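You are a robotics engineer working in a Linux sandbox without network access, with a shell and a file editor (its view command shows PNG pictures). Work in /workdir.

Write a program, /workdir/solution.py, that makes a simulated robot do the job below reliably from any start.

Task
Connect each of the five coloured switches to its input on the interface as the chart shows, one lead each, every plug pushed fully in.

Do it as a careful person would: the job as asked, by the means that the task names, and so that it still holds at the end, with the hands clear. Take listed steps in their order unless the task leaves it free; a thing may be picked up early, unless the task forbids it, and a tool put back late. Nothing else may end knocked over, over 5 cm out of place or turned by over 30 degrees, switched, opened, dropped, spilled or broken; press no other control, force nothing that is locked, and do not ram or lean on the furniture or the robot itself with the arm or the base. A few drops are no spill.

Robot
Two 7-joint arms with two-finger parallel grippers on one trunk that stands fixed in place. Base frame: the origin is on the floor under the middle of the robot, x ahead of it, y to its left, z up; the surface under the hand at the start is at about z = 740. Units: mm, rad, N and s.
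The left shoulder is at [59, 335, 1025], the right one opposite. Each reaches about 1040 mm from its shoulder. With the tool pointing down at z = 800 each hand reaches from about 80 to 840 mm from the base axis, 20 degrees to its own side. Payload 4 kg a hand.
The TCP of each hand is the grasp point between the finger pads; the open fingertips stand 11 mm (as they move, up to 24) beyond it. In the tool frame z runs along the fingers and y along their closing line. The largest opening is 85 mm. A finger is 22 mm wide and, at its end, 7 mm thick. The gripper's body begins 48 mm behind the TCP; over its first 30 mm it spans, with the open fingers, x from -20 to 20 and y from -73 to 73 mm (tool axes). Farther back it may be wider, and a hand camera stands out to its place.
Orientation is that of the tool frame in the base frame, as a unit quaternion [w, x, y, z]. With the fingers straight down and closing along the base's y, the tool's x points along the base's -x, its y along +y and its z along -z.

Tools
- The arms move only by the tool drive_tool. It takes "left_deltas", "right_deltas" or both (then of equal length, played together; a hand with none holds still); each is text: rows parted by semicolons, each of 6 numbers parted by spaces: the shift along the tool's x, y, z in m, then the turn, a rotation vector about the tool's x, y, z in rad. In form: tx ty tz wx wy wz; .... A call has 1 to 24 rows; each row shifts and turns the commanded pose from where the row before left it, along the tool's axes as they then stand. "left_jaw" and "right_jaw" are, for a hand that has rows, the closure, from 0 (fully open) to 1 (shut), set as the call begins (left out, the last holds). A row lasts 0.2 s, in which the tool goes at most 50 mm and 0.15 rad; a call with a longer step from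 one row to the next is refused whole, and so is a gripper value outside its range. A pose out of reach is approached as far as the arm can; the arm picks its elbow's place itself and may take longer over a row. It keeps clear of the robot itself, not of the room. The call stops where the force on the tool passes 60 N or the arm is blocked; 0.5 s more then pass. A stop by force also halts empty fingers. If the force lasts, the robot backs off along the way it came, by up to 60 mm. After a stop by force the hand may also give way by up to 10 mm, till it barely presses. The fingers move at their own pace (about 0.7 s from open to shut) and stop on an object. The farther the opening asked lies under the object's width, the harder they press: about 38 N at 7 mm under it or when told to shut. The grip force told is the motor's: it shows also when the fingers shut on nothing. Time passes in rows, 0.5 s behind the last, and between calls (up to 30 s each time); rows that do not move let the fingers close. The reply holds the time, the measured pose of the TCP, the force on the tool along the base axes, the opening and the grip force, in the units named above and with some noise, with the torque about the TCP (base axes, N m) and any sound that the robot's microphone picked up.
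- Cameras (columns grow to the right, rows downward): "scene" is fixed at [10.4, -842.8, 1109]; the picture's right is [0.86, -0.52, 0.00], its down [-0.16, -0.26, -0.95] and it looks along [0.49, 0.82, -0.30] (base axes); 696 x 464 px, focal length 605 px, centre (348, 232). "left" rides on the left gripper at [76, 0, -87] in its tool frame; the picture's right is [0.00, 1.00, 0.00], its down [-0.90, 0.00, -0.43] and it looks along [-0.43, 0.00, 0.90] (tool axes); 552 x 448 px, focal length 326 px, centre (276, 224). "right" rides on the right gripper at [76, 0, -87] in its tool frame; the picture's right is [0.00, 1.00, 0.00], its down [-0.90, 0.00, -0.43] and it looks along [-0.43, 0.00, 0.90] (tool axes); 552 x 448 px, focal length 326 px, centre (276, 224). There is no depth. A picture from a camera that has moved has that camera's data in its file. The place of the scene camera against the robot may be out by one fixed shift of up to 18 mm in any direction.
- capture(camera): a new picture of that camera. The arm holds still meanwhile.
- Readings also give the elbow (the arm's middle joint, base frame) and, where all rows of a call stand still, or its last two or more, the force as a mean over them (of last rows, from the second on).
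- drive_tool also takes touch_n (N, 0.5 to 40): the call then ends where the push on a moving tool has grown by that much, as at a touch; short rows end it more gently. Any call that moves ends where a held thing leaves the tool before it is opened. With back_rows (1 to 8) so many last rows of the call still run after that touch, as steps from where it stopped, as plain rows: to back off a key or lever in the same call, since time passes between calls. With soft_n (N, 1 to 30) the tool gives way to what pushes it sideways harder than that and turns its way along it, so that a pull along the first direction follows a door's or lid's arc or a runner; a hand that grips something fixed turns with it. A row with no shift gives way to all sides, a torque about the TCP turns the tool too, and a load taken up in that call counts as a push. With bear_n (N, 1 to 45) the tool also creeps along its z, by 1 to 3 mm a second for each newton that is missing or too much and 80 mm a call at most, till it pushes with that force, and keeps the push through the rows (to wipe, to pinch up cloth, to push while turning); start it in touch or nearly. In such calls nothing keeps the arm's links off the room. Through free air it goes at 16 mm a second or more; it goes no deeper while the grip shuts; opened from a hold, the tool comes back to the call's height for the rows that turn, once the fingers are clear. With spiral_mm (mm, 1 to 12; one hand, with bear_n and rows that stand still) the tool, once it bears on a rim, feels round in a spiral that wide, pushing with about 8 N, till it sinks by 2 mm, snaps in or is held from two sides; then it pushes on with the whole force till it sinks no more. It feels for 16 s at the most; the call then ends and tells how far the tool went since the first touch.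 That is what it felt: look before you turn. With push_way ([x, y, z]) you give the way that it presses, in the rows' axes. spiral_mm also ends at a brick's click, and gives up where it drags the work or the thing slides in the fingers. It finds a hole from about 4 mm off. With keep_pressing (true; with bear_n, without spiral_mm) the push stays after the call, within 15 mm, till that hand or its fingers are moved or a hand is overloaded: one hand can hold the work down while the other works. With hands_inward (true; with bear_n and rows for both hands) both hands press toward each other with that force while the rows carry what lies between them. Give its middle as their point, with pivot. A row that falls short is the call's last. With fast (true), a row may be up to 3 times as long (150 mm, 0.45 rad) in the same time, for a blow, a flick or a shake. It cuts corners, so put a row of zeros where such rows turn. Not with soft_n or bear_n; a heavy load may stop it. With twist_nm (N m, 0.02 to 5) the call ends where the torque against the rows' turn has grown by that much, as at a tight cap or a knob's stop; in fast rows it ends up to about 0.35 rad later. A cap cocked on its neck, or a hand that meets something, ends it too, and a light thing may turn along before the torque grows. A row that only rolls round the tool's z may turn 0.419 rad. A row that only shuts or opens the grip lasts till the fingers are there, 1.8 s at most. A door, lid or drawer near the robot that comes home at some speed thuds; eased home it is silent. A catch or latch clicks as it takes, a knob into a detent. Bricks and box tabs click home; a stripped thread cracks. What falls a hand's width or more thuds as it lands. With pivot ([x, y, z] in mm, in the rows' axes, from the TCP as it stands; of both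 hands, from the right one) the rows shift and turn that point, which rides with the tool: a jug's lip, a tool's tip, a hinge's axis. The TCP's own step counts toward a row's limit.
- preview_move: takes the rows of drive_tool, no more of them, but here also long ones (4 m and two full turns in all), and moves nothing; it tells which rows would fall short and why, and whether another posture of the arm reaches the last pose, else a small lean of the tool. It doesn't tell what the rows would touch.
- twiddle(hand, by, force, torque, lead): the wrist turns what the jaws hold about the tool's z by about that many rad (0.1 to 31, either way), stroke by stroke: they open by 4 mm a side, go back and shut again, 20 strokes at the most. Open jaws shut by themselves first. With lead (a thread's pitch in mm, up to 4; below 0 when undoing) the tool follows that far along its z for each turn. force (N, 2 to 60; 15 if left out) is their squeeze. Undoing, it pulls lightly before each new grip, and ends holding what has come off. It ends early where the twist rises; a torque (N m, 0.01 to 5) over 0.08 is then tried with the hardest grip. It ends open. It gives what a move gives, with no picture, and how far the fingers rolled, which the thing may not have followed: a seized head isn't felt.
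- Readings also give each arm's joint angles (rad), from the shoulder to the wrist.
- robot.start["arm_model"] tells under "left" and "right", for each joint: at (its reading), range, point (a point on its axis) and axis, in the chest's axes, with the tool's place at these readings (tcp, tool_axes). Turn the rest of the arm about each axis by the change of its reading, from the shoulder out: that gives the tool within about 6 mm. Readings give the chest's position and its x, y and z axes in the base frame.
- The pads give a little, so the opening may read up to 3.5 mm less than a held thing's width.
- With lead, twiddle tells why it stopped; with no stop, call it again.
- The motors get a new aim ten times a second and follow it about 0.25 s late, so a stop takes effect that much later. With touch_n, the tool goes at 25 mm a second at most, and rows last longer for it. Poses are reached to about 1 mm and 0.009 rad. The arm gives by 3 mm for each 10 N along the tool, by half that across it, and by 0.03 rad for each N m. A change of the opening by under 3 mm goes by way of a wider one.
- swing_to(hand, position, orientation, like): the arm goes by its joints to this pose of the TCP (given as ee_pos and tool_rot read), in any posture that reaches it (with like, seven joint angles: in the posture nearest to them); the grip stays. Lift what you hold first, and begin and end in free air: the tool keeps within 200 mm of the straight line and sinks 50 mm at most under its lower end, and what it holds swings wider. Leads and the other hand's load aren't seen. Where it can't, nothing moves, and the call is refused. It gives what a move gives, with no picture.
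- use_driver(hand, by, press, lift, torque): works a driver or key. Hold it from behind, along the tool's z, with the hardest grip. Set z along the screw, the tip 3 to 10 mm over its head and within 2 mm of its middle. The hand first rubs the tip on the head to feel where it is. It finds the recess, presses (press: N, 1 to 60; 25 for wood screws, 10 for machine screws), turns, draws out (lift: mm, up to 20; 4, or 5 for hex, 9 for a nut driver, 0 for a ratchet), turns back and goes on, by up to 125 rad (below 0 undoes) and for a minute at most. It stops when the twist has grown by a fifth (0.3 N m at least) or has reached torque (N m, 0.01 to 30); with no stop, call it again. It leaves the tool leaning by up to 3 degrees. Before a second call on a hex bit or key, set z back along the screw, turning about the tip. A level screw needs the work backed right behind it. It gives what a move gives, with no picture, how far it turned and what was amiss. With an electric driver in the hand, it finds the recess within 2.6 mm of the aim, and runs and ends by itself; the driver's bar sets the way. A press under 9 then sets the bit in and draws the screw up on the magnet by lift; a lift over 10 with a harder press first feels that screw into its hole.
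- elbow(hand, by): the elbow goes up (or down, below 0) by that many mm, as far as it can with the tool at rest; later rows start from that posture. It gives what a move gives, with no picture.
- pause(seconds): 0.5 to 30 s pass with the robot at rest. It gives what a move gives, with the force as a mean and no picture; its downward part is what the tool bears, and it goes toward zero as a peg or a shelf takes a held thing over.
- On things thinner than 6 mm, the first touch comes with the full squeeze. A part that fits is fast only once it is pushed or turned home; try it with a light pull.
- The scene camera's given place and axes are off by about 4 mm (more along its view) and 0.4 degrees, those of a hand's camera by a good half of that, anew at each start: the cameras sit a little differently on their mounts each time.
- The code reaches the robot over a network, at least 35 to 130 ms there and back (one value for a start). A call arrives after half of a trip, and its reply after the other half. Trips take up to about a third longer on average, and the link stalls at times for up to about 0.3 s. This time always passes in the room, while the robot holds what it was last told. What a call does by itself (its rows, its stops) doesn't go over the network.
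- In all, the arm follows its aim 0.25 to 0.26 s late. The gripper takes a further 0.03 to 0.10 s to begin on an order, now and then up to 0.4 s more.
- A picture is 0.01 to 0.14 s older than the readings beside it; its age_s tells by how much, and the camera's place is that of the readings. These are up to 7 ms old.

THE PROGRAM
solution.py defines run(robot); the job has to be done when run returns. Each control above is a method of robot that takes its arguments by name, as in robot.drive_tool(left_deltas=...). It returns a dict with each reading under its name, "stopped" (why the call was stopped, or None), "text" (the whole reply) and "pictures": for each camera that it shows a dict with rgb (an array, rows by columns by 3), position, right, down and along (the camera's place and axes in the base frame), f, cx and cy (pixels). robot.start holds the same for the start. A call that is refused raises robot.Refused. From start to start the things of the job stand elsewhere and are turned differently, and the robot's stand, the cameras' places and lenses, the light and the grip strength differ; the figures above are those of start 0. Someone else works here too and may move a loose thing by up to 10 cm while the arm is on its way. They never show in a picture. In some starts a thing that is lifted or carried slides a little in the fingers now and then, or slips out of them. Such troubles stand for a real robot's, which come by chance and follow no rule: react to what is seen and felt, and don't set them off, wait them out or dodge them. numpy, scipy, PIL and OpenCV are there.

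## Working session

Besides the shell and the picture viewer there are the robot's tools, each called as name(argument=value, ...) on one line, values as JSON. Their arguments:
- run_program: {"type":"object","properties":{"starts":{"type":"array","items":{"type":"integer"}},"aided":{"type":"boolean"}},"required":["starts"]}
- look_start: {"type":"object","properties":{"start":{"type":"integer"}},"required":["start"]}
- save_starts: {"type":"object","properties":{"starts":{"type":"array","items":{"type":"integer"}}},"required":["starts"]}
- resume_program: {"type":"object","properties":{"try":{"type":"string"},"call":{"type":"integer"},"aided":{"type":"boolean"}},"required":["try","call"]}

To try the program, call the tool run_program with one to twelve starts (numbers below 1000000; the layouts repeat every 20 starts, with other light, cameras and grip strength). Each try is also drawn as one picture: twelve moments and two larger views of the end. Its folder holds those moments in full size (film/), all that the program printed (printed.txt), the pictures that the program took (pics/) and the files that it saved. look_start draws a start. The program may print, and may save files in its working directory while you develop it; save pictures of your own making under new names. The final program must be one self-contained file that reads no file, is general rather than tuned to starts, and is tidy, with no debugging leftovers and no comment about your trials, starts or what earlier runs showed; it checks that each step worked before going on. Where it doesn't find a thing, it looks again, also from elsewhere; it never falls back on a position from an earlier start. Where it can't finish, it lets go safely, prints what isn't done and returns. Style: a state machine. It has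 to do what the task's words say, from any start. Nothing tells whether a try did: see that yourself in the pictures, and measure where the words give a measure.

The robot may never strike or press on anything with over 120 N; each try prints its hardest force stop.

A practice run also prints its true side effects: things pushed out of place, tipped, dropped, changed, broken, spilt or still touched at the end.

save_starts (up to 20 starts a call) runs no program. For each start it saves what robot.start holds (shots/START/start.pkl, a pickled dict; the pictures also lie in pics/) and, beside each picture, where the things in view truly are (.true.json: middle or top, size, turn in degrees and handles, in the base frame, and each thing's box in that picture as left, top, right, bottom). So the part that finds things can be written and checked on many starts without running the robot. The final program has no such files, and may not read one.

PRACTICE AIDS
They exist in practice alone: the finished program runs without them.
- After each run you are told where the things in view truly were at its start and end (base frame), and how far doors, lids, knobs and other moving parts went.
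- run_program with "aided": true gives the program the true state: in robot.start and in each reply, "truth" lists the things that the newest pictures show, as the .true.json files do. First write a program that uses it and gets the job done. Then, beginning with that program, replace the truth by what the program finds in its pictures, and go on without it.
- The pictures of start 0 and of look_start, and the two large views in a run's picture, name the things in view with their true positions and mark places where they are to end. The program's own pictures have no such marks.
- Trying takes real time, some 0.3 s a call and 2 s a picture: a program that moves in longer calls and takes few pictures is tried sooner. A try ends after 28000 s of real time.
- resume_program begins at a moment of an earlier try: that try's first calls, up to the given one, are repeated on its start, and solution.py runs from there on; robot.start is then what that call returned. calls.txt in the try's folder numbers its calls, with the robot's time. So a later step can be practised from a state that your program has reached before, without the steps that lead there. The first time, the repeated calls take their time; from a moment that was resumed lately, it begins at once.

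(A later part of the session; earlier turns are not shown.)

run_program(starts=[2,5,8,9,13,19,24,38], aided=true)

```text
start 2: the program ran to its end; ended at 42 s after 26 calls; force stops 0; side effects: none; picture: runs/008_start2/film.png
truly, at the start (base frame, mm): jack lead middle [422.0, 413.0, 742.0]; jack plug middle [316.0, 467.0, 746.0], turned 62.0 degrees; jack plug middle [304.0, 429.0, 746.0], turned 37.0 degrees; jack lead middle [447.0, 325.0, 742.0]; jack plug middle [343.0, 376.0, 746.0], turned 58.0 degrees; jack plug middle [327.0, 339.0, 746.0], turned 44.0 degrees; jack lead middle [627.0, 301.0, 742.0]; jack plug middle [509.0, 282.0, 746.0], turned 93.0 degrees; jack plug middle [522.0, 244.0, 746.0], turned 74.0 degrees; jack lead middle [572.0, -303.0, 743.0]; jack plug middle [453.0, -321.0, 746.0], turned 107.0 degrees; jack plug middle [467.0, -358.0, 746.0], turned -110.0 degrees; jack lead middle [484.0, -337.0, 742.0]; jack plug middle [374.0, -383.0, 746.0], turned 103.0 degrees; jack plug middle [395.0, -417.0, 746.0], turned -1.0 degrees; red access switch middle [592.0, 150.0, 780.0], slid to -0.0 (shut 0.0, open 3.0)
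truly, at the end (base frame, mm): jack lead middle [422.0, 413.0, 742.0]; jack plug middle [316.0, 467.0, 746.0], turned 62.0 degrees; jack plug middle [304.0, 429.0, 746.0], turned 37.0 degrees; jack lead middle [447.0, 325.0, 742.0]; jack plug middle [343.0, 376.0, 746.0], turned 58.0 degrees; jack plug middle [327.0, 339.0, 746.0], turned 44.0 degrees; jack lead middle [627.0, 301.0, 742.0]; jack plug middle [509.0, 282.0, 746.0], turned 93.0 degrees; jack plug middle [522.0, 244.0, 746.0], turned 74.0 degrees; jack lead middle [572.0, -303.0, 743.0]; jack plug middle [453.0, -321.0, 746.0], turned 107.0 degrees; jack plug middle [467.0, -358.0, 746.0], turned -110.0 degrees; jack lead middle [484.0, -337.0, 742.0]; jack plug middle [374.0, -383.0, 746.0], turned 103.0 degrees; jack plug middle [395.0, -417.0, 746.0], turned -1.0 degrees; white access switch middle [592.0, -190.0, 780.0], slid to -0.0 (shut 0.0, open 3.0)
truly, parts that move: red access switch slides from 0 (shut) to 3 (open) mm: -0 at the start, -0 to -0 on the way, -0 at the end; white access switch slides from 0 (shut) to 3 (open) mm: -0 at the start, -0 to -0 on the way, -0 at the end; green access switch slides from 0 (shut) to 3 (open) mm: -0 at the start, -0 to -0 on the way, -0 at the end; blue access switch slides from 0 (shut) to 3 (open) mm: -0 at the start, -0 to -0 on the way, -0 at the end; yellow access switch slides from 0 (shut) to 3 (open) mm: -0 at the start, -0 to -0 on the way, -0 at the end
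over right 7.4 [0.316, 0.48, -0.757, 1.26, 0.426, 1.461, 2.103] 138 [ 0.3 -5.  -3.4]
chart right 9.5 [0.361, 0.689, -0.628, 0.789, 0.688, 1.456, 2.353] 152 [ 1.8  2.4 -1.9]
c0right right 11.7 [0.297, 0.525, -0.689, 1.621, 0.564, 1.038, 1.97] 141 [ 0.1 -1.6  4.3]
c1right right 15.4 [-0.286, 0.476, -0.642, 1.836, -0.218, 0.796, 1.431] 62 [-0.6  0.6  0.8]
c2right right 19.0 [1.454, 0.375, 0.607, 2.0, 0.141, 0.597, -1.014] -45 [-1.1  0.2 -0.1]
s0right right 22.7 [1.286, 0.3, 1.016, 1.679, -0.073, 1.354, -1.84] -113 [-0.4 -1.  -1.7]
s1right right 25.5 [0.881, 0.166, 1.175, 1.822, 0.037, 1.204, -1.297] -74 [-1.9  1.7 -2.2]
c0left left 28.5 [0.492, 0.555, -0.508, 1.534, 0.48, 1.042, 1.993] -138 [-1.6  0.5 -2.4]
c1left left 32.2 [-0.049, 0.449, -0.438, 1.819, -0.34, 0.785, 1.461] -58 [-1.1 -0.  -0.3]
c2left left 35.8 [1.513, 0.457, 0.66, 1.894, 0.031, 0.656, -0.956] 48 [ 0.4  1.3 -1. ]
s0left left 39.5 [1.361, 0.389, 1.094, 1.606, -0.164, 1.412, -1.829] 118 [0.1 2.4 1. ]
s1left left 41.5 [1.014, 0.18, 1.213, 1.806, 0.019, 1.239, -1.384] 81 [ 2.8 -1.   1.4]
real 54.634796380996704

start 5: the program ran to its end; ended at 41 s after 26 calls; force stops 0; side effects: none; picture: runs/008_start5/film.png
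truly, at the start (base frame, mm): jack lead middle [661.0, 313.0, 742.0]; jack plug middle [570.0, 391.0, 746.0], turned 49.0 degrees; jack plug middle [550.0, 357.0, 746.0], turned 34.0 degrees; jack lead middle [517.0, 319.0, 742.0]; jack plug middle [396.0, 332.0, 746.0], turned 97.0 degrees; jack plug middle [407.0, 294.0, 746.0], turned 83.0 degrees; jack lead middle [575.0, 233.0, 742.0]; jack plug middle [456.0, 230.0, 746.0], turned 91.0 degrees; jack plug middle [464.0, 191.0, 746.0], turned 65.0 degrees; jack lead middle [578.0, -313.0, 754.0]; jack plug middle [470.0, -278.0, 746.0], turned 57.0 degrees; jack plug middle [461.0, -317.0, 746.0], turned -86.0 degrees; jack lead middle [637.0, -393.0, 742.0]; jack plug middle [520.0, -413.0, 746.0], turned 99.0 degrees; jack plug middle [533.0, -450.0, 746.0], turned 74.0 degrees; blue access switch middle [642.0, -155.0, 780.0], slid to -0.0 (shut 0.0, open 3.0)
truly, at the end (base frame, mm): jack lead middle [661.0, 313.0, 742.0]; jack plug middle [570.0, 391.0, 746.0], turned 49.0 degrees; jack plug middle [550.0, 357.0, 746.0], turned 34.0 degrees; jack lead middle [517.0, 319.0, 742.0]; jack plug middle [396.0, 332.0, 746.0], turned 97.0 degrees; jack plug middle [407.0, 294.0, 746.0], turned 83.0 degrees; jack lead middle [575.0, 233.0, 742.0]; jack plug middle [456.0, 230.0, 746.0], turned 91.0 degrees; jack plug middle [464.0, 191.0, 746.0], turned 65.0 degrees; jack lead middle [578.0, -313.0, 754.0]; jack plug middle [470.0, -278.0, 746.0], turned 57.0 degrees; jack plug middle [461.0, -317.0, 746.0], turned -86.0 degrees; jack lead middle [637.0, -393.0, 742.0]; jack plug middle [520.0, -413.0, 746.0], turned 99.0 degrees; jack plug middle [533.0, -450.0, 746.0], turned 74.0 degrees; white access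 switch middle [642.0, -240.0, 780.0], slid to -0.0 (shut 0.0, open 3.0)
truly, parts that move: blue access switch slides from 0 (shut) to 3 (open) mm: -0 at the start, -0 to -0 on the way, -0 at the end; white access switch slides from 0 (shut) to 3 (open) mm: -0 at the start, -0 to -0 on the way, -0 at the end; yellow access switch slides from 0 (shut) to 3 (open) mm: -0 at the start, -0 to -0 on the way, -0 at the end; green access switch slides from 0 (shut) to 3 (open) mm: -0 at the start, -0 to -0 on the way, -0 at the end; red access switch slides from 0 (shut) to 3 (open) mm: -0 at the start, -0 to -0 on the way, -0 at the end
over right 6.4 [0.271, 0.529, -0.902, 1.239, 0.518, 1.504, 2.032] 138 [-0.6  1.  -1.2]
chart right 8.6 [0.241, 0.764, -0.75, 0.677, 0.775, 1.501, 2.466] 157 [-0.6  0.1 -1.2]
c0right right 10.9 [0.066, 0.604, -0.853, 1.592, 0.672, 1.073, 2.039] 149 [ 0.4 -0.5  0.3]
c1right right 14.6 [-0.463, 0.611, -0.78, 1.695, -0.042, 0.885, 1.398] 70 [ 0.   0.6 -0.9]
c2right right 18.3 [1.121, 0.337, 0.421, 2.014, 0.213, 0.548, -0.904] -36 [1.1 0.1 1.1]
s0right right 22.0 [1.016, 0.195, 0.749, 1.726, 0.051, 1.332, -1.859] -105 [-0.2 -0.6  0.2]
s1right right 24.1 [0.569, 0.168, 0.99, 1.782, 0.038, 1.19, -1.176] -67 [ 0.3 -0.1  1.1]
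c0left left 27.4 [0.511, 0.737, -0.586, 1.234, 0.578, 1.201, 1.995] -137 [ 0.7 -1.9 -1.7]
c1left left 31.1 [-0.017, 0.602, -0.56, 1.595, -0.14, 0.827, 1.22] -56 [1.  1.2 1.3]
c2left left 34.7 [1.227, 0.546, 0.347, 1.649, 0.164, 0.759, -1.052] 48 [-0.4 -0.1  0.5]
s0left left 38.4 [1.206, 0.389, 0.744, 1.499, -0.087, 1.443, -2.046] 124 [0.  0.1 0.4]
s1left left 40.7 [0.894, 0.12, 0.869, 1.806, 0.099, 1.265, -1.627] 89 [-0.9  1.3  0.4]
real 50.72988748550415

start 8: the program ran to its end; ended at 42 s after 26 calls; force stops 0; side effects: none; picture: runs/008_start8/film.png
truly, at the start (base frame, mm): jack lead middle [549.0, 322.0, 742.0]; jack plug middle [442.0, 374.0, 746.0], turned 64.0 degrees; jack plug middle [431.0, 335.0, 746.0], turned 38.0 degrees; jack lead middle [426.0, 174.0, 742.0]; jack plug middle [337.0, 253.0, 746.0], turned 48.0 degrees; jack plug middle [316.0, 219.0, 746.0], turned 29.0 degrees; jack lead middle [467.0, 134.0, 743.0]; jack plug middle [362.0, 168.0, 746.0], turned 53.0 degrees; jack plug middle [345.0, 132.0, 746.0], turned 42.0 degrees; jack lead middle [544.0, -453.0, 742.0]; jack plug middle [448.0, -383.0, 746.0], turned 53.0 degrees; jack plug middle [430.0, -419.0, 746.0], turned 28.0 degrees; jack lead middle [593.0, -562.0, 742.0]; jack plug middle [504.0, -482.0, 746.0], turned 47.0 degrees; jack plug middle [483.0, -516.0, 746.0], turned 22.0 degrees; red access switch middle [592.0, 50.0, 780.0], slid to -0.0 (shut 0.0, open 3.0)
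truly, at the end (base frame, mm): jack lead middle [549.0, 322.0, 742.0]; jack plug middle [442.0, 374.0, 746.0], turned 64.0 degrees; jack plug middle [431.0, 335.0, 746.0], turned 38.0 degrees; jack lead middle [426.0, 174.0, 742.0]; jack plug middle [337.0, 253.0, 746.0], turned 48.0 degrees; jack plug middle [316.0, 219.0, 746.0], turned 29.0 degrees; jack lead middle [467.0, 134.0, 743.0]; jack plug middle [362.0, 168.0, 746.0], turned 53.0 degrees; jack plug middle [345.0, 132.0, 746.0], turned 42.0 degrees; jack lead middle [544.0, -453.0, 742.0]; jack plug middle [448.0, -383.0, 746.0], turned 53.0 degrees; jack plug middle [430.0, -419.0, 746.0], turned 28.0 degrees; jack lead middle [593.0, -562.0, 742.0]; jack plug middle [504.0, -482.0, 746.0], turned 47.0 degrees; jack plug middle [483.0, -516.0, 746.0], turned 22.0 degrees; red access switch middle [592.0, 50.0, 780.0], slid to -0.0 (shut 0.0, open 3.0)
truly, parts that move: red access switch slides from 0 (shut) to 3 (open) mm: -0 at the start, -0 to -0 on the way, -0 at the end; white access switch slides from 0 (shut) to 3 (open) mm: -0 at the start, -0 to -0 on the way, -0 at the end; yellow access switch slides from 0 (shut) to 3 (open) mm: -0 at the start, -0 to -0 on the way, -0 at the end; green access switch slides from 0 (shut) to 3 (open) mm: -0 at the start, -0 to -0 on the way, -0 at the end; blue access switch slides from 0 (shut) to 3 (open) mm: -0 at the start, -0 to -0 on the way, -0 at the end
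over right 6.3 [0.164, 0.648, -1.222, 1.236, 0.723, 1.6, 1.885] 139 [-0.1  0.5 -1. ]
chart right 8.6 [-0.065, 0.696, -1.168, 1.028, 0.956, 1.477, 2.297] 160 [ 0.1  2.7 -0.7]
c0right right 10.9 [-0.244, 0.637, -1.255, 1.817, 0.859, 1.127, 1.838] 151 [ 0.2 -1.9 -1.4]
c1right right 14.6 [-0.824, 0.702, -1.189, 1.838, 0.258, 0.901, 1.194] 75 [1.6 0.2 0.4]
c2right right 18.5 [0.791, 0.192, -0.007, 2.204, 0.52, 0.541, -1.215] -34 [-0.1  0.9 -0.3]
s0right right 22.2 [0.508, 0.126, 0.269, 1.765, 0.155, 1.307, -1.861] -97 [-1.  -0.   0.7]
s1right right 24.5 [0.042, 0.168, 0.531, 1.728, 0.094, 1.183, -1.127] -60 [-2.  -0.7  1.5]
c0left left 28.2 [0.625, 0.761, -0.628, 1.204, 0.62, 1.253, 1.861] -131 [ 0.3 -0.2 -0.7]
c1left left 31.9 [0.066, 0.571, -0.625, 1.688, -0.089, 0.717, 1.061] -49 [ 1.3 -0.5 -1.3]
c2left left 35.6 [1.342, 0.583, 0.312, 1.58, 0.208, 0.836, -1.222] 55 [-0.5  0.   0.5]
s0left left 39.3 [1.204, 0.464, 0.681, 1.377, -0.12, 1.501, -2.121] 130 [-0.4  0.4  0.8]
s1left left 41.4 [0.953, 0.147, 0.789, 1.777, 0.087, 1.295, -1.766] 97 [-0.4  0.   0.3]
real 49.98406958580017

start 9: the program ran to its end; ended at 46 s after 26 calls; force stops 0; side effects: none; picture: runs/008_start9/film.png
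truly, at the start (base frame, mm): jack lead middle [518.0, 579.0, 742.0]; jack plug middle [399.0, 566.0, 746.0], turned 96.0 degrees; jack plug middle [410.0, 527.0, 746.0], turned 70.0 degrees; jack lead middle [494.0, 330.0, 742.0]; jack plug middle [376.0, 351.0, 746.0], turned 79.0 degrees; jack plug middle [376.0, 311.0, 746.0], turned 56.0 degrees; jack lead middle [558.0, 330.0, 744.0]; jack plug middle [461.0, 287.0, 746.0], turned 91.0 degrees; jack plug middle [470.0, 248.0, 746.0], turned 84.0 degrees; jack lead middle [511.0, -225.0, 742.0]; jack plug middle [395.0, -195.0, 746.0], turned 75.0 degrees; jack plug middle [392.0, -235.0, 746.0], turned 50.0 degrees; jack lead middle [662.0, -290.0, 742.0]; jack plug middle [545.0, -267.0, 746.0], turned 78.0 degrees; jack plug middle [544.0, -307.0, 746.0], turned 53.0 degrees; red access switch middle [642.0, 250.0, 780.0], slid to -0.0 (shut 0.0, open 3.0)
truly, at the end (base frame, mm): jack lead middle [518.0, 579.0, 742.0]; jack plug middle [399.0, 566.0, 746.0], turned 96.0 degrees; jack plug middle [410.0, 527.0, 746.0], turned 70.0 degrees; jack lead middle [494.0, 330.0, 742.0]; jack plug middle [376.0, 351.0, 746.0], turned 79.0 degrees; jack plug middle [376.0, 311.0, 746.0], turned 56.0 degrees; jack lead middle [558.0, 330.0, 744.0]; jack plug middle [461.0, 287.0, 746.0], turned 91.0 degrees; jack plug middle [470.0, 248.0, 746.0], turned 84.0 degrees; jack lead middle [511.0, -225.0, 742.0]; jack plug middle [395.0, -195.0, 746.0], turned 75.0 degrees; jack plug middle [392.0, -235.0, 746.0], turned 50.0 degrees; jack lead middle [662.0, -290.0, 742.0]; jack plug middle [545.0, -267.0, 746.0], turned 78.0 degrees; jack plug middle [544.0, -307.0, 746.0], turned 53.0 degrees; red access switch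 middle [642.0, 250.0, 780.0], slid to -0.0 (shut 0.0, open 3.0)
truly, parts that move: red access switch slides from 0 (shut) to 3 (open) mm: -0 at the start, -0 to -0 on the way, -0 at the end; blue access switch slides from 0 (shut) to 3 (open) mm: -0 at the start, -0 to -0 on the way, -0 at the end; green access switch slides from 0 (shut) to 3 (open) mm: -0 at the start, -0 to -0 on the way, -0 at the end; white access switch slides from 0 (shut) to 3 (open) mm: -0 at the start, -0 to -0 on the way, -0 at the end; yellow access switch slides from 0 (shut) to 3 (open) mm: -0 at the start, -0 to -0 on the way, -0 at the end
over right 7.1 [0.461, 0.438, -0.515, 1.246, 0.314, 1.438, 2.183] 138 [ 0.2  0.8 -0.5]
TROUBLE chart the right hand did not get to [ 695.   80. 1129.]
chart right 9.5 [0.677, 1.012, -0.328, 0.037, 0.559, 1.791, 2.538] 146 [0. 0. 0.]
c0right right 12.1 [0.668, 0.696, -0.295, 1.22, 0.372, 1.148, 2.115] 137 [-0.3  0.2 -1.5]
c1right right 15.7 [0.195, 0.552, -0.243, 1.6, -0.391, 0.857, 1.417] 55 [ 0.1 -1.4  0.7]
c2right right 19.3 [1.414, 0.609, 0.632, 1.621, -0.075, 0.78, -0.864] -49 [-0.2 -0.1  1. ]
s0right right 22.9 [1.389, 0.492, 1.075, 1.489, -0.251, 1.48, -1.895] -126 [-0.4 -0.7 -1. ]
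s1right right 24.9 [1.192, 0.183, 1.223, 1.808, 0.017, 1.267, -1.552] -90 [-0.8 -0.3  0.7]
c0left left 27.3 [1.316, 0.714, 1.265, 1.653, -0.714, 1.122, -3.067] 210 [0.2 0.1 0.6]
c1left left 36.3 [0.002, 0.48, -0.021, 1.707, -0.531, 1.016, 1.848] -72 [0.  0.1 0.1]
c2left left 39.9 [1.405, 0.389, 0.829, 2.047, -0.119, 0.529, -0.567] 35 [ 0.2  0.  -0.4]
s0left left 43.5 [1.419, 0.365, 1.414, 1.751, -0.169, 1.337, -1.545] 104 [0.1 0.3 0. ]
s1left left 45.6 [0.745, 0.272, 1.323, 1.782, -0.108, 1.19, -0.977] 65 [ 0.6  0.3 -0.7]
real 55.73439908027649

start 13: the program ran to its end; ended at 40 s after 26 calls; force stops 0; side effects: none; picture: runs/008_start13/film.png
truly, at the start (base frame, mm): jack lead middle [537.0, 512.0, 743.0]; jack plug middle [425.0, 470.0, 746.0], turned 106.0 degrees; jack plug middle [447.0, 436.0, 746.0], turned 173.0 degrees; jack lead middle [456.0, 430.0, 742.0]; jack plug middle [337.0, 418.0, 746.0], turned 97.0 degrees; jack plug middle [348.0, 380.0, 746.0], turned 80.0 degrees; jack lead middle [451.0, 294.0, 742.0]; jack plug middle [336.0, 316.0, 746.0], turned 75.0 degrees; jack plug middle [331.0, 277.0, 746.0], turned 60.0 degrees; jack lead middle [363.0, -155.0, 742.0]; jack plug middle [254.0, -104.0, 746.0], turned 89.0 degrees; jack plug middle [263.0, -143.0, 746.0], turned 85.0 degrees; jack lead middle [415.0, -348.0, 742.0]; jack plug middle [299.0, -376.0, 746.0], turned 103.0 degrees; jack plug middle [315.0, -413.0, 746.0], turned 78.0 degrees; white access switch middle [542.0, -140.0, 780.0], slid to -0.0 (shut 0.0, open 3.0)
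truly, at the end (base frame, mm): jack lead middle [537.0, 512.0, 743.0]; jack plug middle [425.0, 470.0, 746.0], turned 106.0 degrees; jack plug middle [447.0, 436.0, 746.0], turned 173.0 degrees; jack lead middle [456.0, 430.0, 742.0]; jack plug middle [337.0, 418.0, 746.0], turned 97.0 degrees; jack plug middle [348.0, 380.0, 746.0], turned 80.0 degrees; jack lead middle [451.0, 294.0, 742.0]; jack plug middle [336.0, 316.0, 746.0], turned 75.0 degrees; jack plug middle [331.0, 277.0, 746.0], turned 60.0 degrees; jack lead middle [363.0, -155.0, 742.0]; jack plug middle [254.0, -104.0, 746.0], turned 89.0 degrees; jack plug middle [263.0, -143.0, 746.0], turned 85.0 degrees; jack lead middle [415.0, -348.0, 742.0]; jack plug middle [299.0, -376.0, 746.0], turned 103.0 degrees; jack plug middle [315.0, -413.0, 746.0], turned 78.0 degrees; white access switch middle [542.0, -140.0, 780.0], slid to -0.0 (shut 0.0, open 3.0)
truly, parts that move: white access switch slides from 0 (shut) to 3 (open) mm: -0 at the start, -0 to -0 on the way, -0 at the end; red access switch slides from 0 (shut) to 3 (open) mm: -0 at the start, -0 to -0 on the way, -0 at the end; green access switch slides from 0 (shut) to 3 (open) mm: -0 at the start, -0 to -0 on the way, -0 at the end; blue access switch slides from 0 (shut) to 3 (open) mm: -0 at the start, -0 to -0 on the way, -0 at the end; yellow access switch slides from 0 (shut) to 3 (open) mm: -0 at the start, -0 to -0 on the way, -0 at the end
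over right 6.0 [0.379, 0.469, -0.67, 1.241, 0.391, 1.463, 2.124] 138 [-0.4  0.8 -0.4]
chart right 8.1 [0.492, 0.646, -0.557, 0.843, 0.653, 1.456, 2.244] 146 [ 1.4  2.3 -0.3]
c0right right 10.4 [0.497, 0.52, -0.621, 1.614, 0.534, 1.052, 1.845] 133 [-0.8 -1.1  1.3]
c1right right 14.2 [-0.141, 0.391, -0.609, 1.955, -0.305, 0.696, 1.381] 53 [ 0.1 -1.1  0.7]
c2right right 18.0 [1.662, 0.431, 0.684, 1.932, 0.073, 0.681, -1.103] -54 [0.3 0.1 0.3]
s0right right 21.7 [1.374, 0.414, 1.094, 1.592, -0.182, 1.414, -1.841] -120 [ 0.6 -0.6 -2.4]
s1right right 23.8 [1.073, 0.173, 1.237, 1.817, 0.023, 1.241, -1.419] -82 [-0.2  2.3  0.5]
c0left left 26.7 [0.063, 0.667, -1.216, 1.751, 0.869, 1.199, 1.6] -139 [-0.7 -0.5 -1.3]
c1left left 30.4 [-0.681, 0.63, -1.258, 1.979, 0.281, 0.745, 0.937] -61 [0.2 0.7 2. ]
c2left left 34.3 [1.133, 0.272, 0.051, 2.079, 0.511, 0.675, -1.47] 48 [ 0.7 -0.4  2.2]
s0left left 38.0 [0.789, 0.206, 0.361, 1.674, 0.098, 1.354, -2.028] 111 [-0.7  0.   0. ]
s1left left 40.2 [0.354, 0.117, 0.585, 1.798, 0.133, 1.211, -1.391] 73 [ 0.6  1.7 -1.8]
real 53.61382985115051

start 19: the program ran to its end; ended at 48 s after 27 calls; force stops 0; side effects: none; picture: runs/008_start19/film.png
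truly, at the start (base frame, mm): jack lead middle [592.0, 388.0, 742.0]; jack plug middle [480.0, 429.0, 746.0], turned 69.0 degrees; jack plug middle [473.0, 390.0, 746.0], turned 44.0 degrees; jack lead middle [417.0, 261.0, 742.0]; jack plug middle [337.0, 350.0, 746.0], turned 41.0 degrees; jack plug middle [312.0, 318.0, 746.0], turned 15.0 degrees; jack lead middle [455.0, 190.0, 754.0]; jack plug middle [341.0, 220.0, 746.0], turned 83.0 degrees; jack plug middle [338.0, 180.0, 746.0], turned -40.0 degrees; jack lead middle [591.0, -375.0, 742.0]; jack plug middle [483.0, -324.0, 746.0], turned 64.0 degrees; jack plug middle [472.0, -362.0, 746.0], turned 39.0 degrees; jack lead middle [485.0, -428.0, 742.0]; jack plug middle [366.0, -417.0, 746.0], turned 84.0 degrees; jack plug middle [369.0, -457.0, 746.0], turned 59.0 degrees; white access switch middle [592.0, -190.0, 780.0], slid to -0.0 (shut 0.0, open 3.0)
truly, at the end (base frame, mm): jack lead middle [592.0, 388.0, 742.0]; jack plug middle [480.0, 429.0, 746.0], turned 69.0 degrees; jack plug middle [473.0, 390.0, 746.0], turned 44.0 degrees; jack lead middle [417.0, 261.0, 742.0]; jack plug middle [337.0, 350.0, 746.0], turned 41.0 degrees; jack plug middle [312.0, 318.0, 746.0], turned 15.0 degrees; jack lead middle [455.0, 190.0, 754.0]; jack plug middle [341.0, 220.0, 746.0], turned 83.0 degrees; jack plug middle [338.0, 180.0, 746.0], turned -40.0 degrees; jack lead middle [591.0, -375.0, 742.0]; jack plug middle [483.0, -324.0, 746.0], turned 64.0 degrees; jack plug middle [472.0, -362.0, 746.0], turned 39.0 degrees; jack lead middle [485.0, -428.0, 742.0]; jack plug middle [366.0, -417.0, 746.0], turned 84.0 degrees; jack plug middle [369.0, -457.0, 746.0], turned 59.0 degrees; red access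 switch middle [592.0, 150.0, 780.0], slid to -0.0 (shut 0.0, open 3.0)
truly, parts that move: white access switch slides from 0 (shut) to 3 (open) mm: -0 at the start, -0 to -0 on the way, -0 at the end; green access switch slides from 0 (shut) to 3 (open) mm: -0 at the start, -0 to -0 on the way, -0 at the end; blue access switch slides from 0 (shut) to 3 (open) mm: -0 at the start, -0 to -0 on the way, -0 at the end; yellow access switch slides from 0 (shut) to 3 (open) mm: -0 at the start, -0 to -0 on the way, -0 at the end; red access switch slides from 0 (shut) to 3 (open) mm: -0 at the start, -0 to -0 on the way, -0 at the end
over right 6.2 [0.267, 0.525, -0.899, 1.234, 0.511, 1.506, 2.037] 138 [ 0.2 -0.1  1. ]
chart right 8.3 [0.314, 0.705, -0.754, 0.801, 0.778, 1.482, 2.318] 152 [ 0.1 -1.3 -0.9]
c0right right 10.6 [0.225, 0.59, -0.84, 1.611, 0.668, 1.091, 1.88] 141 [ 0.1  2.  -0.5]
c1right right 14.3 [-0.396, 0.529, -0.813, 1.833, -0.079, 0.778, 1.307] 62 [ 1.  -0.2  0.5]
c2right right 18.2 [1.349, 0.356, 0.469, 1.991, 0.236, 0.614, -1.103] -45 [0.4 0.3 1.8]
s0right right 21.9 [1.169, 0.272, 0.846, 1.663, -0.024, 1.363, -1.901] -113 [-0.1  0.2 -0.4]
s1right right 24.2 [0.731, 0.138, 0.991, 1.806, 0.075, 1.213, -1.34] -74 [ 0.3 -1.2  0.7]
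c0left left 28.1 [1.552, 1.073, 1.71, 1.567, -1.087, 1.506, -3.061] 222 [ 0.1 -0.3  0.1]
c1left left 38.0 [0.693, 0.449, 0.6, 1.843, -0.843, 1.037, 1.915] -58 [-0.2 -0.4  0.3]
c2left left 42.4 [1.778, 0.595, 1.1, 1.902, -0.393, 0.707, -0.557] 49 [-0.5  0.5  0.4]
s0left left 46.1 [1.508, 0.637, 1.557, 1.604, -0.445, 1.529, -1.508] 118 [-0.2  0.1  0.4]
s1left left 48.2 [1.173, 0.377, 1.609, 1.817, -0.216, 1.267, -1.086] 80 [ 1.4  0.2 -0.1]
real 57.8362877368927

start 24: the program ran to its end; ended at 49 s after 28 calls; force stops 0; side effects: none; picture: runs/008_start24/film.png
truly, at the start (base frame, mm): jack lead middle [378.0, 440.0, 742.0]; jack plug middle [259.0, 433.0, 746.0], turned 93.0 degrees; jack plug middle [268.0, 394.0, 746.0], turned 67.0 degrees; jack lead middle [529.0, 333.0, 742.0]; jack plug middle [412.0, 354.0, 746.0], turned 80.0 degrees; jack plug middle [412.0, 314.0, 746.0], turned 54.0 degrees; jack lead middle [435.0, 214.0, 743.0]; jack plug middle [385.0, 181.0, 746.0], turned 41.0 degrees; jack plug middle [363.0, 147.0, 746.0], turned 22.0 degrees; jack lead middle [522.0, -266.0, 744.0]; jack plug middle [400.0, -265.0, 746.0], turned 104.0 degrees; jack plug middle [418.0, -301.0, 746.0], turned 107.0 degrees; jack lead middle [544.0, -307.0, 742.0]; jack plug middle [437.0, -360.0, 746.0], turned 116.0 degrees; jack plug middle [461.0, -393.0, 746.0], turned 90.0 degrees; white access switch middle [542.0, -190.0, 780.0], slid to -0.0 (shut 0.0, open 3.0)
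truly, at the end (base frame, mm): jack lead middle [378.0, 440.0, 742.0]; jack plug middle [259.0, 433.0, 746.0], turned 93.0 degrees; jack plug middle [268.0, 394.0, 746.0], turned 67.0 degrees; jack lead middle [529.0, 333.0, 742.0]; jack plug middle [412.0, 354.0, 746.0], turned 80.0 degrees; jack plug middle [412.0, 314.0, 746.0], turned 54.0 degrees; jack lead middle [435.0, 214.0, 743.0]; jack plug middle [385.0, 181.0, 746.0], turned 41.0 degrees; jack plug middle [363.0, 147.0, 746.0], turned 22.0 degrees; jack lead middle [522.0, -266.0, 744.0]; jack plug middle [400.0, -265.0, 746.0], turned 104.0 degrees; jack plug middle [418.0, -301.0, 746.0], turned 107.0 degrees; jack lead middle [544.0, -307.0, 742.0]; jack plug middle [437.0, -360.0, 746.0], turned 116.0 degrees; jack plug middle [461.0, -393.0, 746.0], turned 90.0 degrees; white access switch middle [542.0, -190.0, 780.0], slid to -0.0 (shut 0.0, open 3.0)
truly, parts that move: white access switch slides from 0 (shut) to 3 (open) mm: -0 at the start, -0 to -0 on the way, -0 at the end; green access switch slides from 0 (shut) to 3 (open) mm: -0 at the start, -0 to -0 on the way, -0 at the end; blue access switch slides from 0 (shut) to 3 (open) mm: -0 at the start, -0 to -0 on the way, -0 at the end; red access switch slides from 0 (shut) to 3 (open) mm: -0 at the start, -0 to -0 on the way, -0 at the end; yellow access switch slides from 0 (shut) to 3 (open) mm: -0 at the start, -0 to -0 on the way, -0 at the end
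over right 6.0 [0.297, 0.515, -0.843, 1.237, 0.489, 1.496, 2.054] 138 [ 0.3  0.1 -1.6]
chart right 7.7 [0.293, 0.586, -0.744, 1.005, 0.716, 1.412, 2.225] 150 [ 0.1 -0.5 -0.2]
c0right right 9.9 [0.276, 0.499, -0.813, 1.73, 0.611, 1.033, 1.819] 137 [ 0.6  1.  -0.8]
c1right right 13.6 [-0.415, 0.41, -0.803, 1.993, -0.208, 0.71, 1.396] 59 [-0.4 -0.3 -0.4]
c2right right 17.4 [1.494, 0.307, 0.489, 2.07, 0.297, 0.625, -1.264] -50 [0.7 0.1 0.8]
s0right right 21.0 [1.18, 0.278, 0.864, 1.66, -0.028, 1.367, -1.89] -113 [ 0.9 -0.2  0.6]
s1right right 23.2 [0.785, 0.147, 1.056, 1.812, 0.063, 1.21, -1.325] -74 [ 0.  -0.1 -1.1]
c0left left 35.7 [0.827, 0.431, -0.087, 1.656, 0.227, 0.948, 2.115] -134 [-0.4  0.3 -0.8]
c1left left 39.4 [0.326, 0.314, 0.033, 1.976, -0.628, 0.815, 1.703] -54 [ 0.6 -0.2  0.8]
c2left left 43.0 [1.944, 0.557, 1.14, 1.977, -0.325, 0.695, -0.705] 54 [-1.1  0.7  0.7]
s0left left 46.7 [1.503, 0.623, 1.536, 1.604, -0.433, 1.515, -1.52] 118 [1.9 0.2 0.1]
s1left left 48.9 [1.176, 0.367, 1.597, 1.819, -0.201, 1.262, -1.107] 80 [ 1.1  0.  -0.3]
real 59.190080404281616

start 38: the program ran to its end; ended at 45 s after 26 calls; force stops 0; side effects: none; picture: runs/008_start38/film.png
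truly, at the start (base frame, mm): jack lead middle [559.0, 492.0, 742.0]; jack plug middle [445.0, 457.0, 746.0], turned 106.0 degrees; jack plug middle [463.0, 421.0, 746.0], turned 81.0 degrees; jack lead middle [519.0, 262.0, 742.0]; jack plug middle [427.0, 337.0, 746.0], turned 52.0 degrees; jack plug middle [406.0, 303.0, 746.0], turned 35.0 degrees; jack lead middle [366.0, 216.0, 742.0]; jack plug middle [260.0, 162.0, 746.0], turned 117.0 degrees; jack plug middle [284.0, 130.0, 746.0], turned 91.0 degrees; jack lead middle [380.0, -342.0, 742.0]; jack plug middle [271.0, -294.0, 746.0], turned 66.0 degrees; jack plug middle [262.0, -333.0, 746.0], turned 41.0 degrees; jack lead middle [403.0, -436.0, 742.0]; jack plug middle [285.0, -416.0, 746.0], turned 80.0 degrees; jack plug middle [285.0, -456.0, 746.0], turned 54.0 degrees; red access switch middle [542.0, 150.0, 780.0], slid to -0.0 (shut 0.0, open 3.0)
truly, at the end (base frame, mm): jack lead middle [559.0, 492.0, 742.0]; jack plug middle [445.0, 457.0, 746.0], turned 106.0 degrees; jack plug middle [463.0, 421.0, 746.0], turned 81.0 degrees; jack lead middle [519.0, 262.0, 742.0]; jack plug middle [427.0, 337.0, 746.0], turned 52.0 degrees; jack plug middle [406.0, 303.0, 746.0], turned 35.0 degrees; jack lead middle [366.0, 216.0, 742.0]; jack plug middle [260.0, 162.0, 746.0], turned 117.0 degrees; jack plug middle [284.0, 130.0, 746.0], turned 91.0 degrees; jack lead middle [380.0, -342.0, 742.0]; jack plug middle [271.0, -294.0, 746.0], turned 66.0 degrees; jack plug middle [262.0, -333.0, 746.0], turned 41.0 degrees; jack lead middle [403.0, -436.0, 742.0]; jack plug middle [285.0, -416.0, 746.0], turned 80.0 degrees; jack plug middle [285.0, -456.0, 746.0], turned 54.0 degrees; white access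 switch middle [542.0, -190.0, 780.0], slid to -0.0 (shut 0.0, open 3.0)
truly, parts that move: red access switch slides from 0 (shut) to 3 (open) mm: -0 at the start, -0 to -0 on the way, -0 at the end; blue access switch slides from 0 (shut) to 3 (open) mm: -0 at the start, -0 to -0 on the way, -0 at the end; white access switch slides from 0 (shut) to 3 (open) mm: -0 at the start, -0 to -0 on the way, -0 at the end; green access switch slides from 0 (shut) to 3 (open) mm: -0 at the start, -0 to -0 on the way, -0 at the end; yellow access switch slides from 0 (shut) to 3 (open) mm: -0 at the start, -0 to -0 on the way, -0 at the end
over right 8.7 [0.463, 0.438, -0.508, 1.244, 0.309, 1.44, 2.183] 138 [ 0.8 -0.2 -0.3]
chart right 10.5 [0.426, 0.532, -0.433, 1.012, 0.517, 1.344, 2.327] 149 [ 1.4 -1.  -0.5]
c0right right 12.9 [0.475, 0.417, -0.499, 1.744, 0.431, 0.951, 1.976] 137 [-1.2  1.  -0.7]
c1right right 16.7 [-0.113, 0.328, -0.386, 1.993, -0.459, 0.787, 1.637] 59 [-0.6 -0.5  0.7]
c2right right 20.6 [1.756, 0.368, 0.846, 2.072, 0.047, 0.609, -1.011] -50 [0.6 0.5 0.6]
s0right right 24.4 [1.426, 0.396, 1.283, 1.672, -0.195, 1.388, -1.686] -113 [0.  0.6 0.7]
s1right right 26.8 [0.969, 0.222, 1.342, 1.812, -0.038, 1.213, -1.201] -74 [ 0.2 -1.4  0. ]
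c0left left 30.0 [0.443, 0.525, -0.681, 1.634, 0.569, 1.052, 1.822] -134 [ 0.6 -1.2  0.5]
c1left left 33.8 [-0.213, 0.401, -0.675, 1.96, -0.265, 0.695, 1.361] -55 [ 0.6  0.5 -0.1]
c2left left 38.4 [1.632, 0.401, 0.641, 1.963, 0.133, 0.668, -1.154] 53 [-0.5  1.   0.9]
s0left left 42.2 [1.335, 0.38, 1.042, 1.6, -0.145, 1.407, -1.855] 118 [ 0.8 -0.2 -0.3]
s1left left 44.5 [1.002, 0.161, 1.185, 1.815, 0.042, 1.232, -1.403] 81 [0.5 0.9 0.3]
real 56.75721001625061
```

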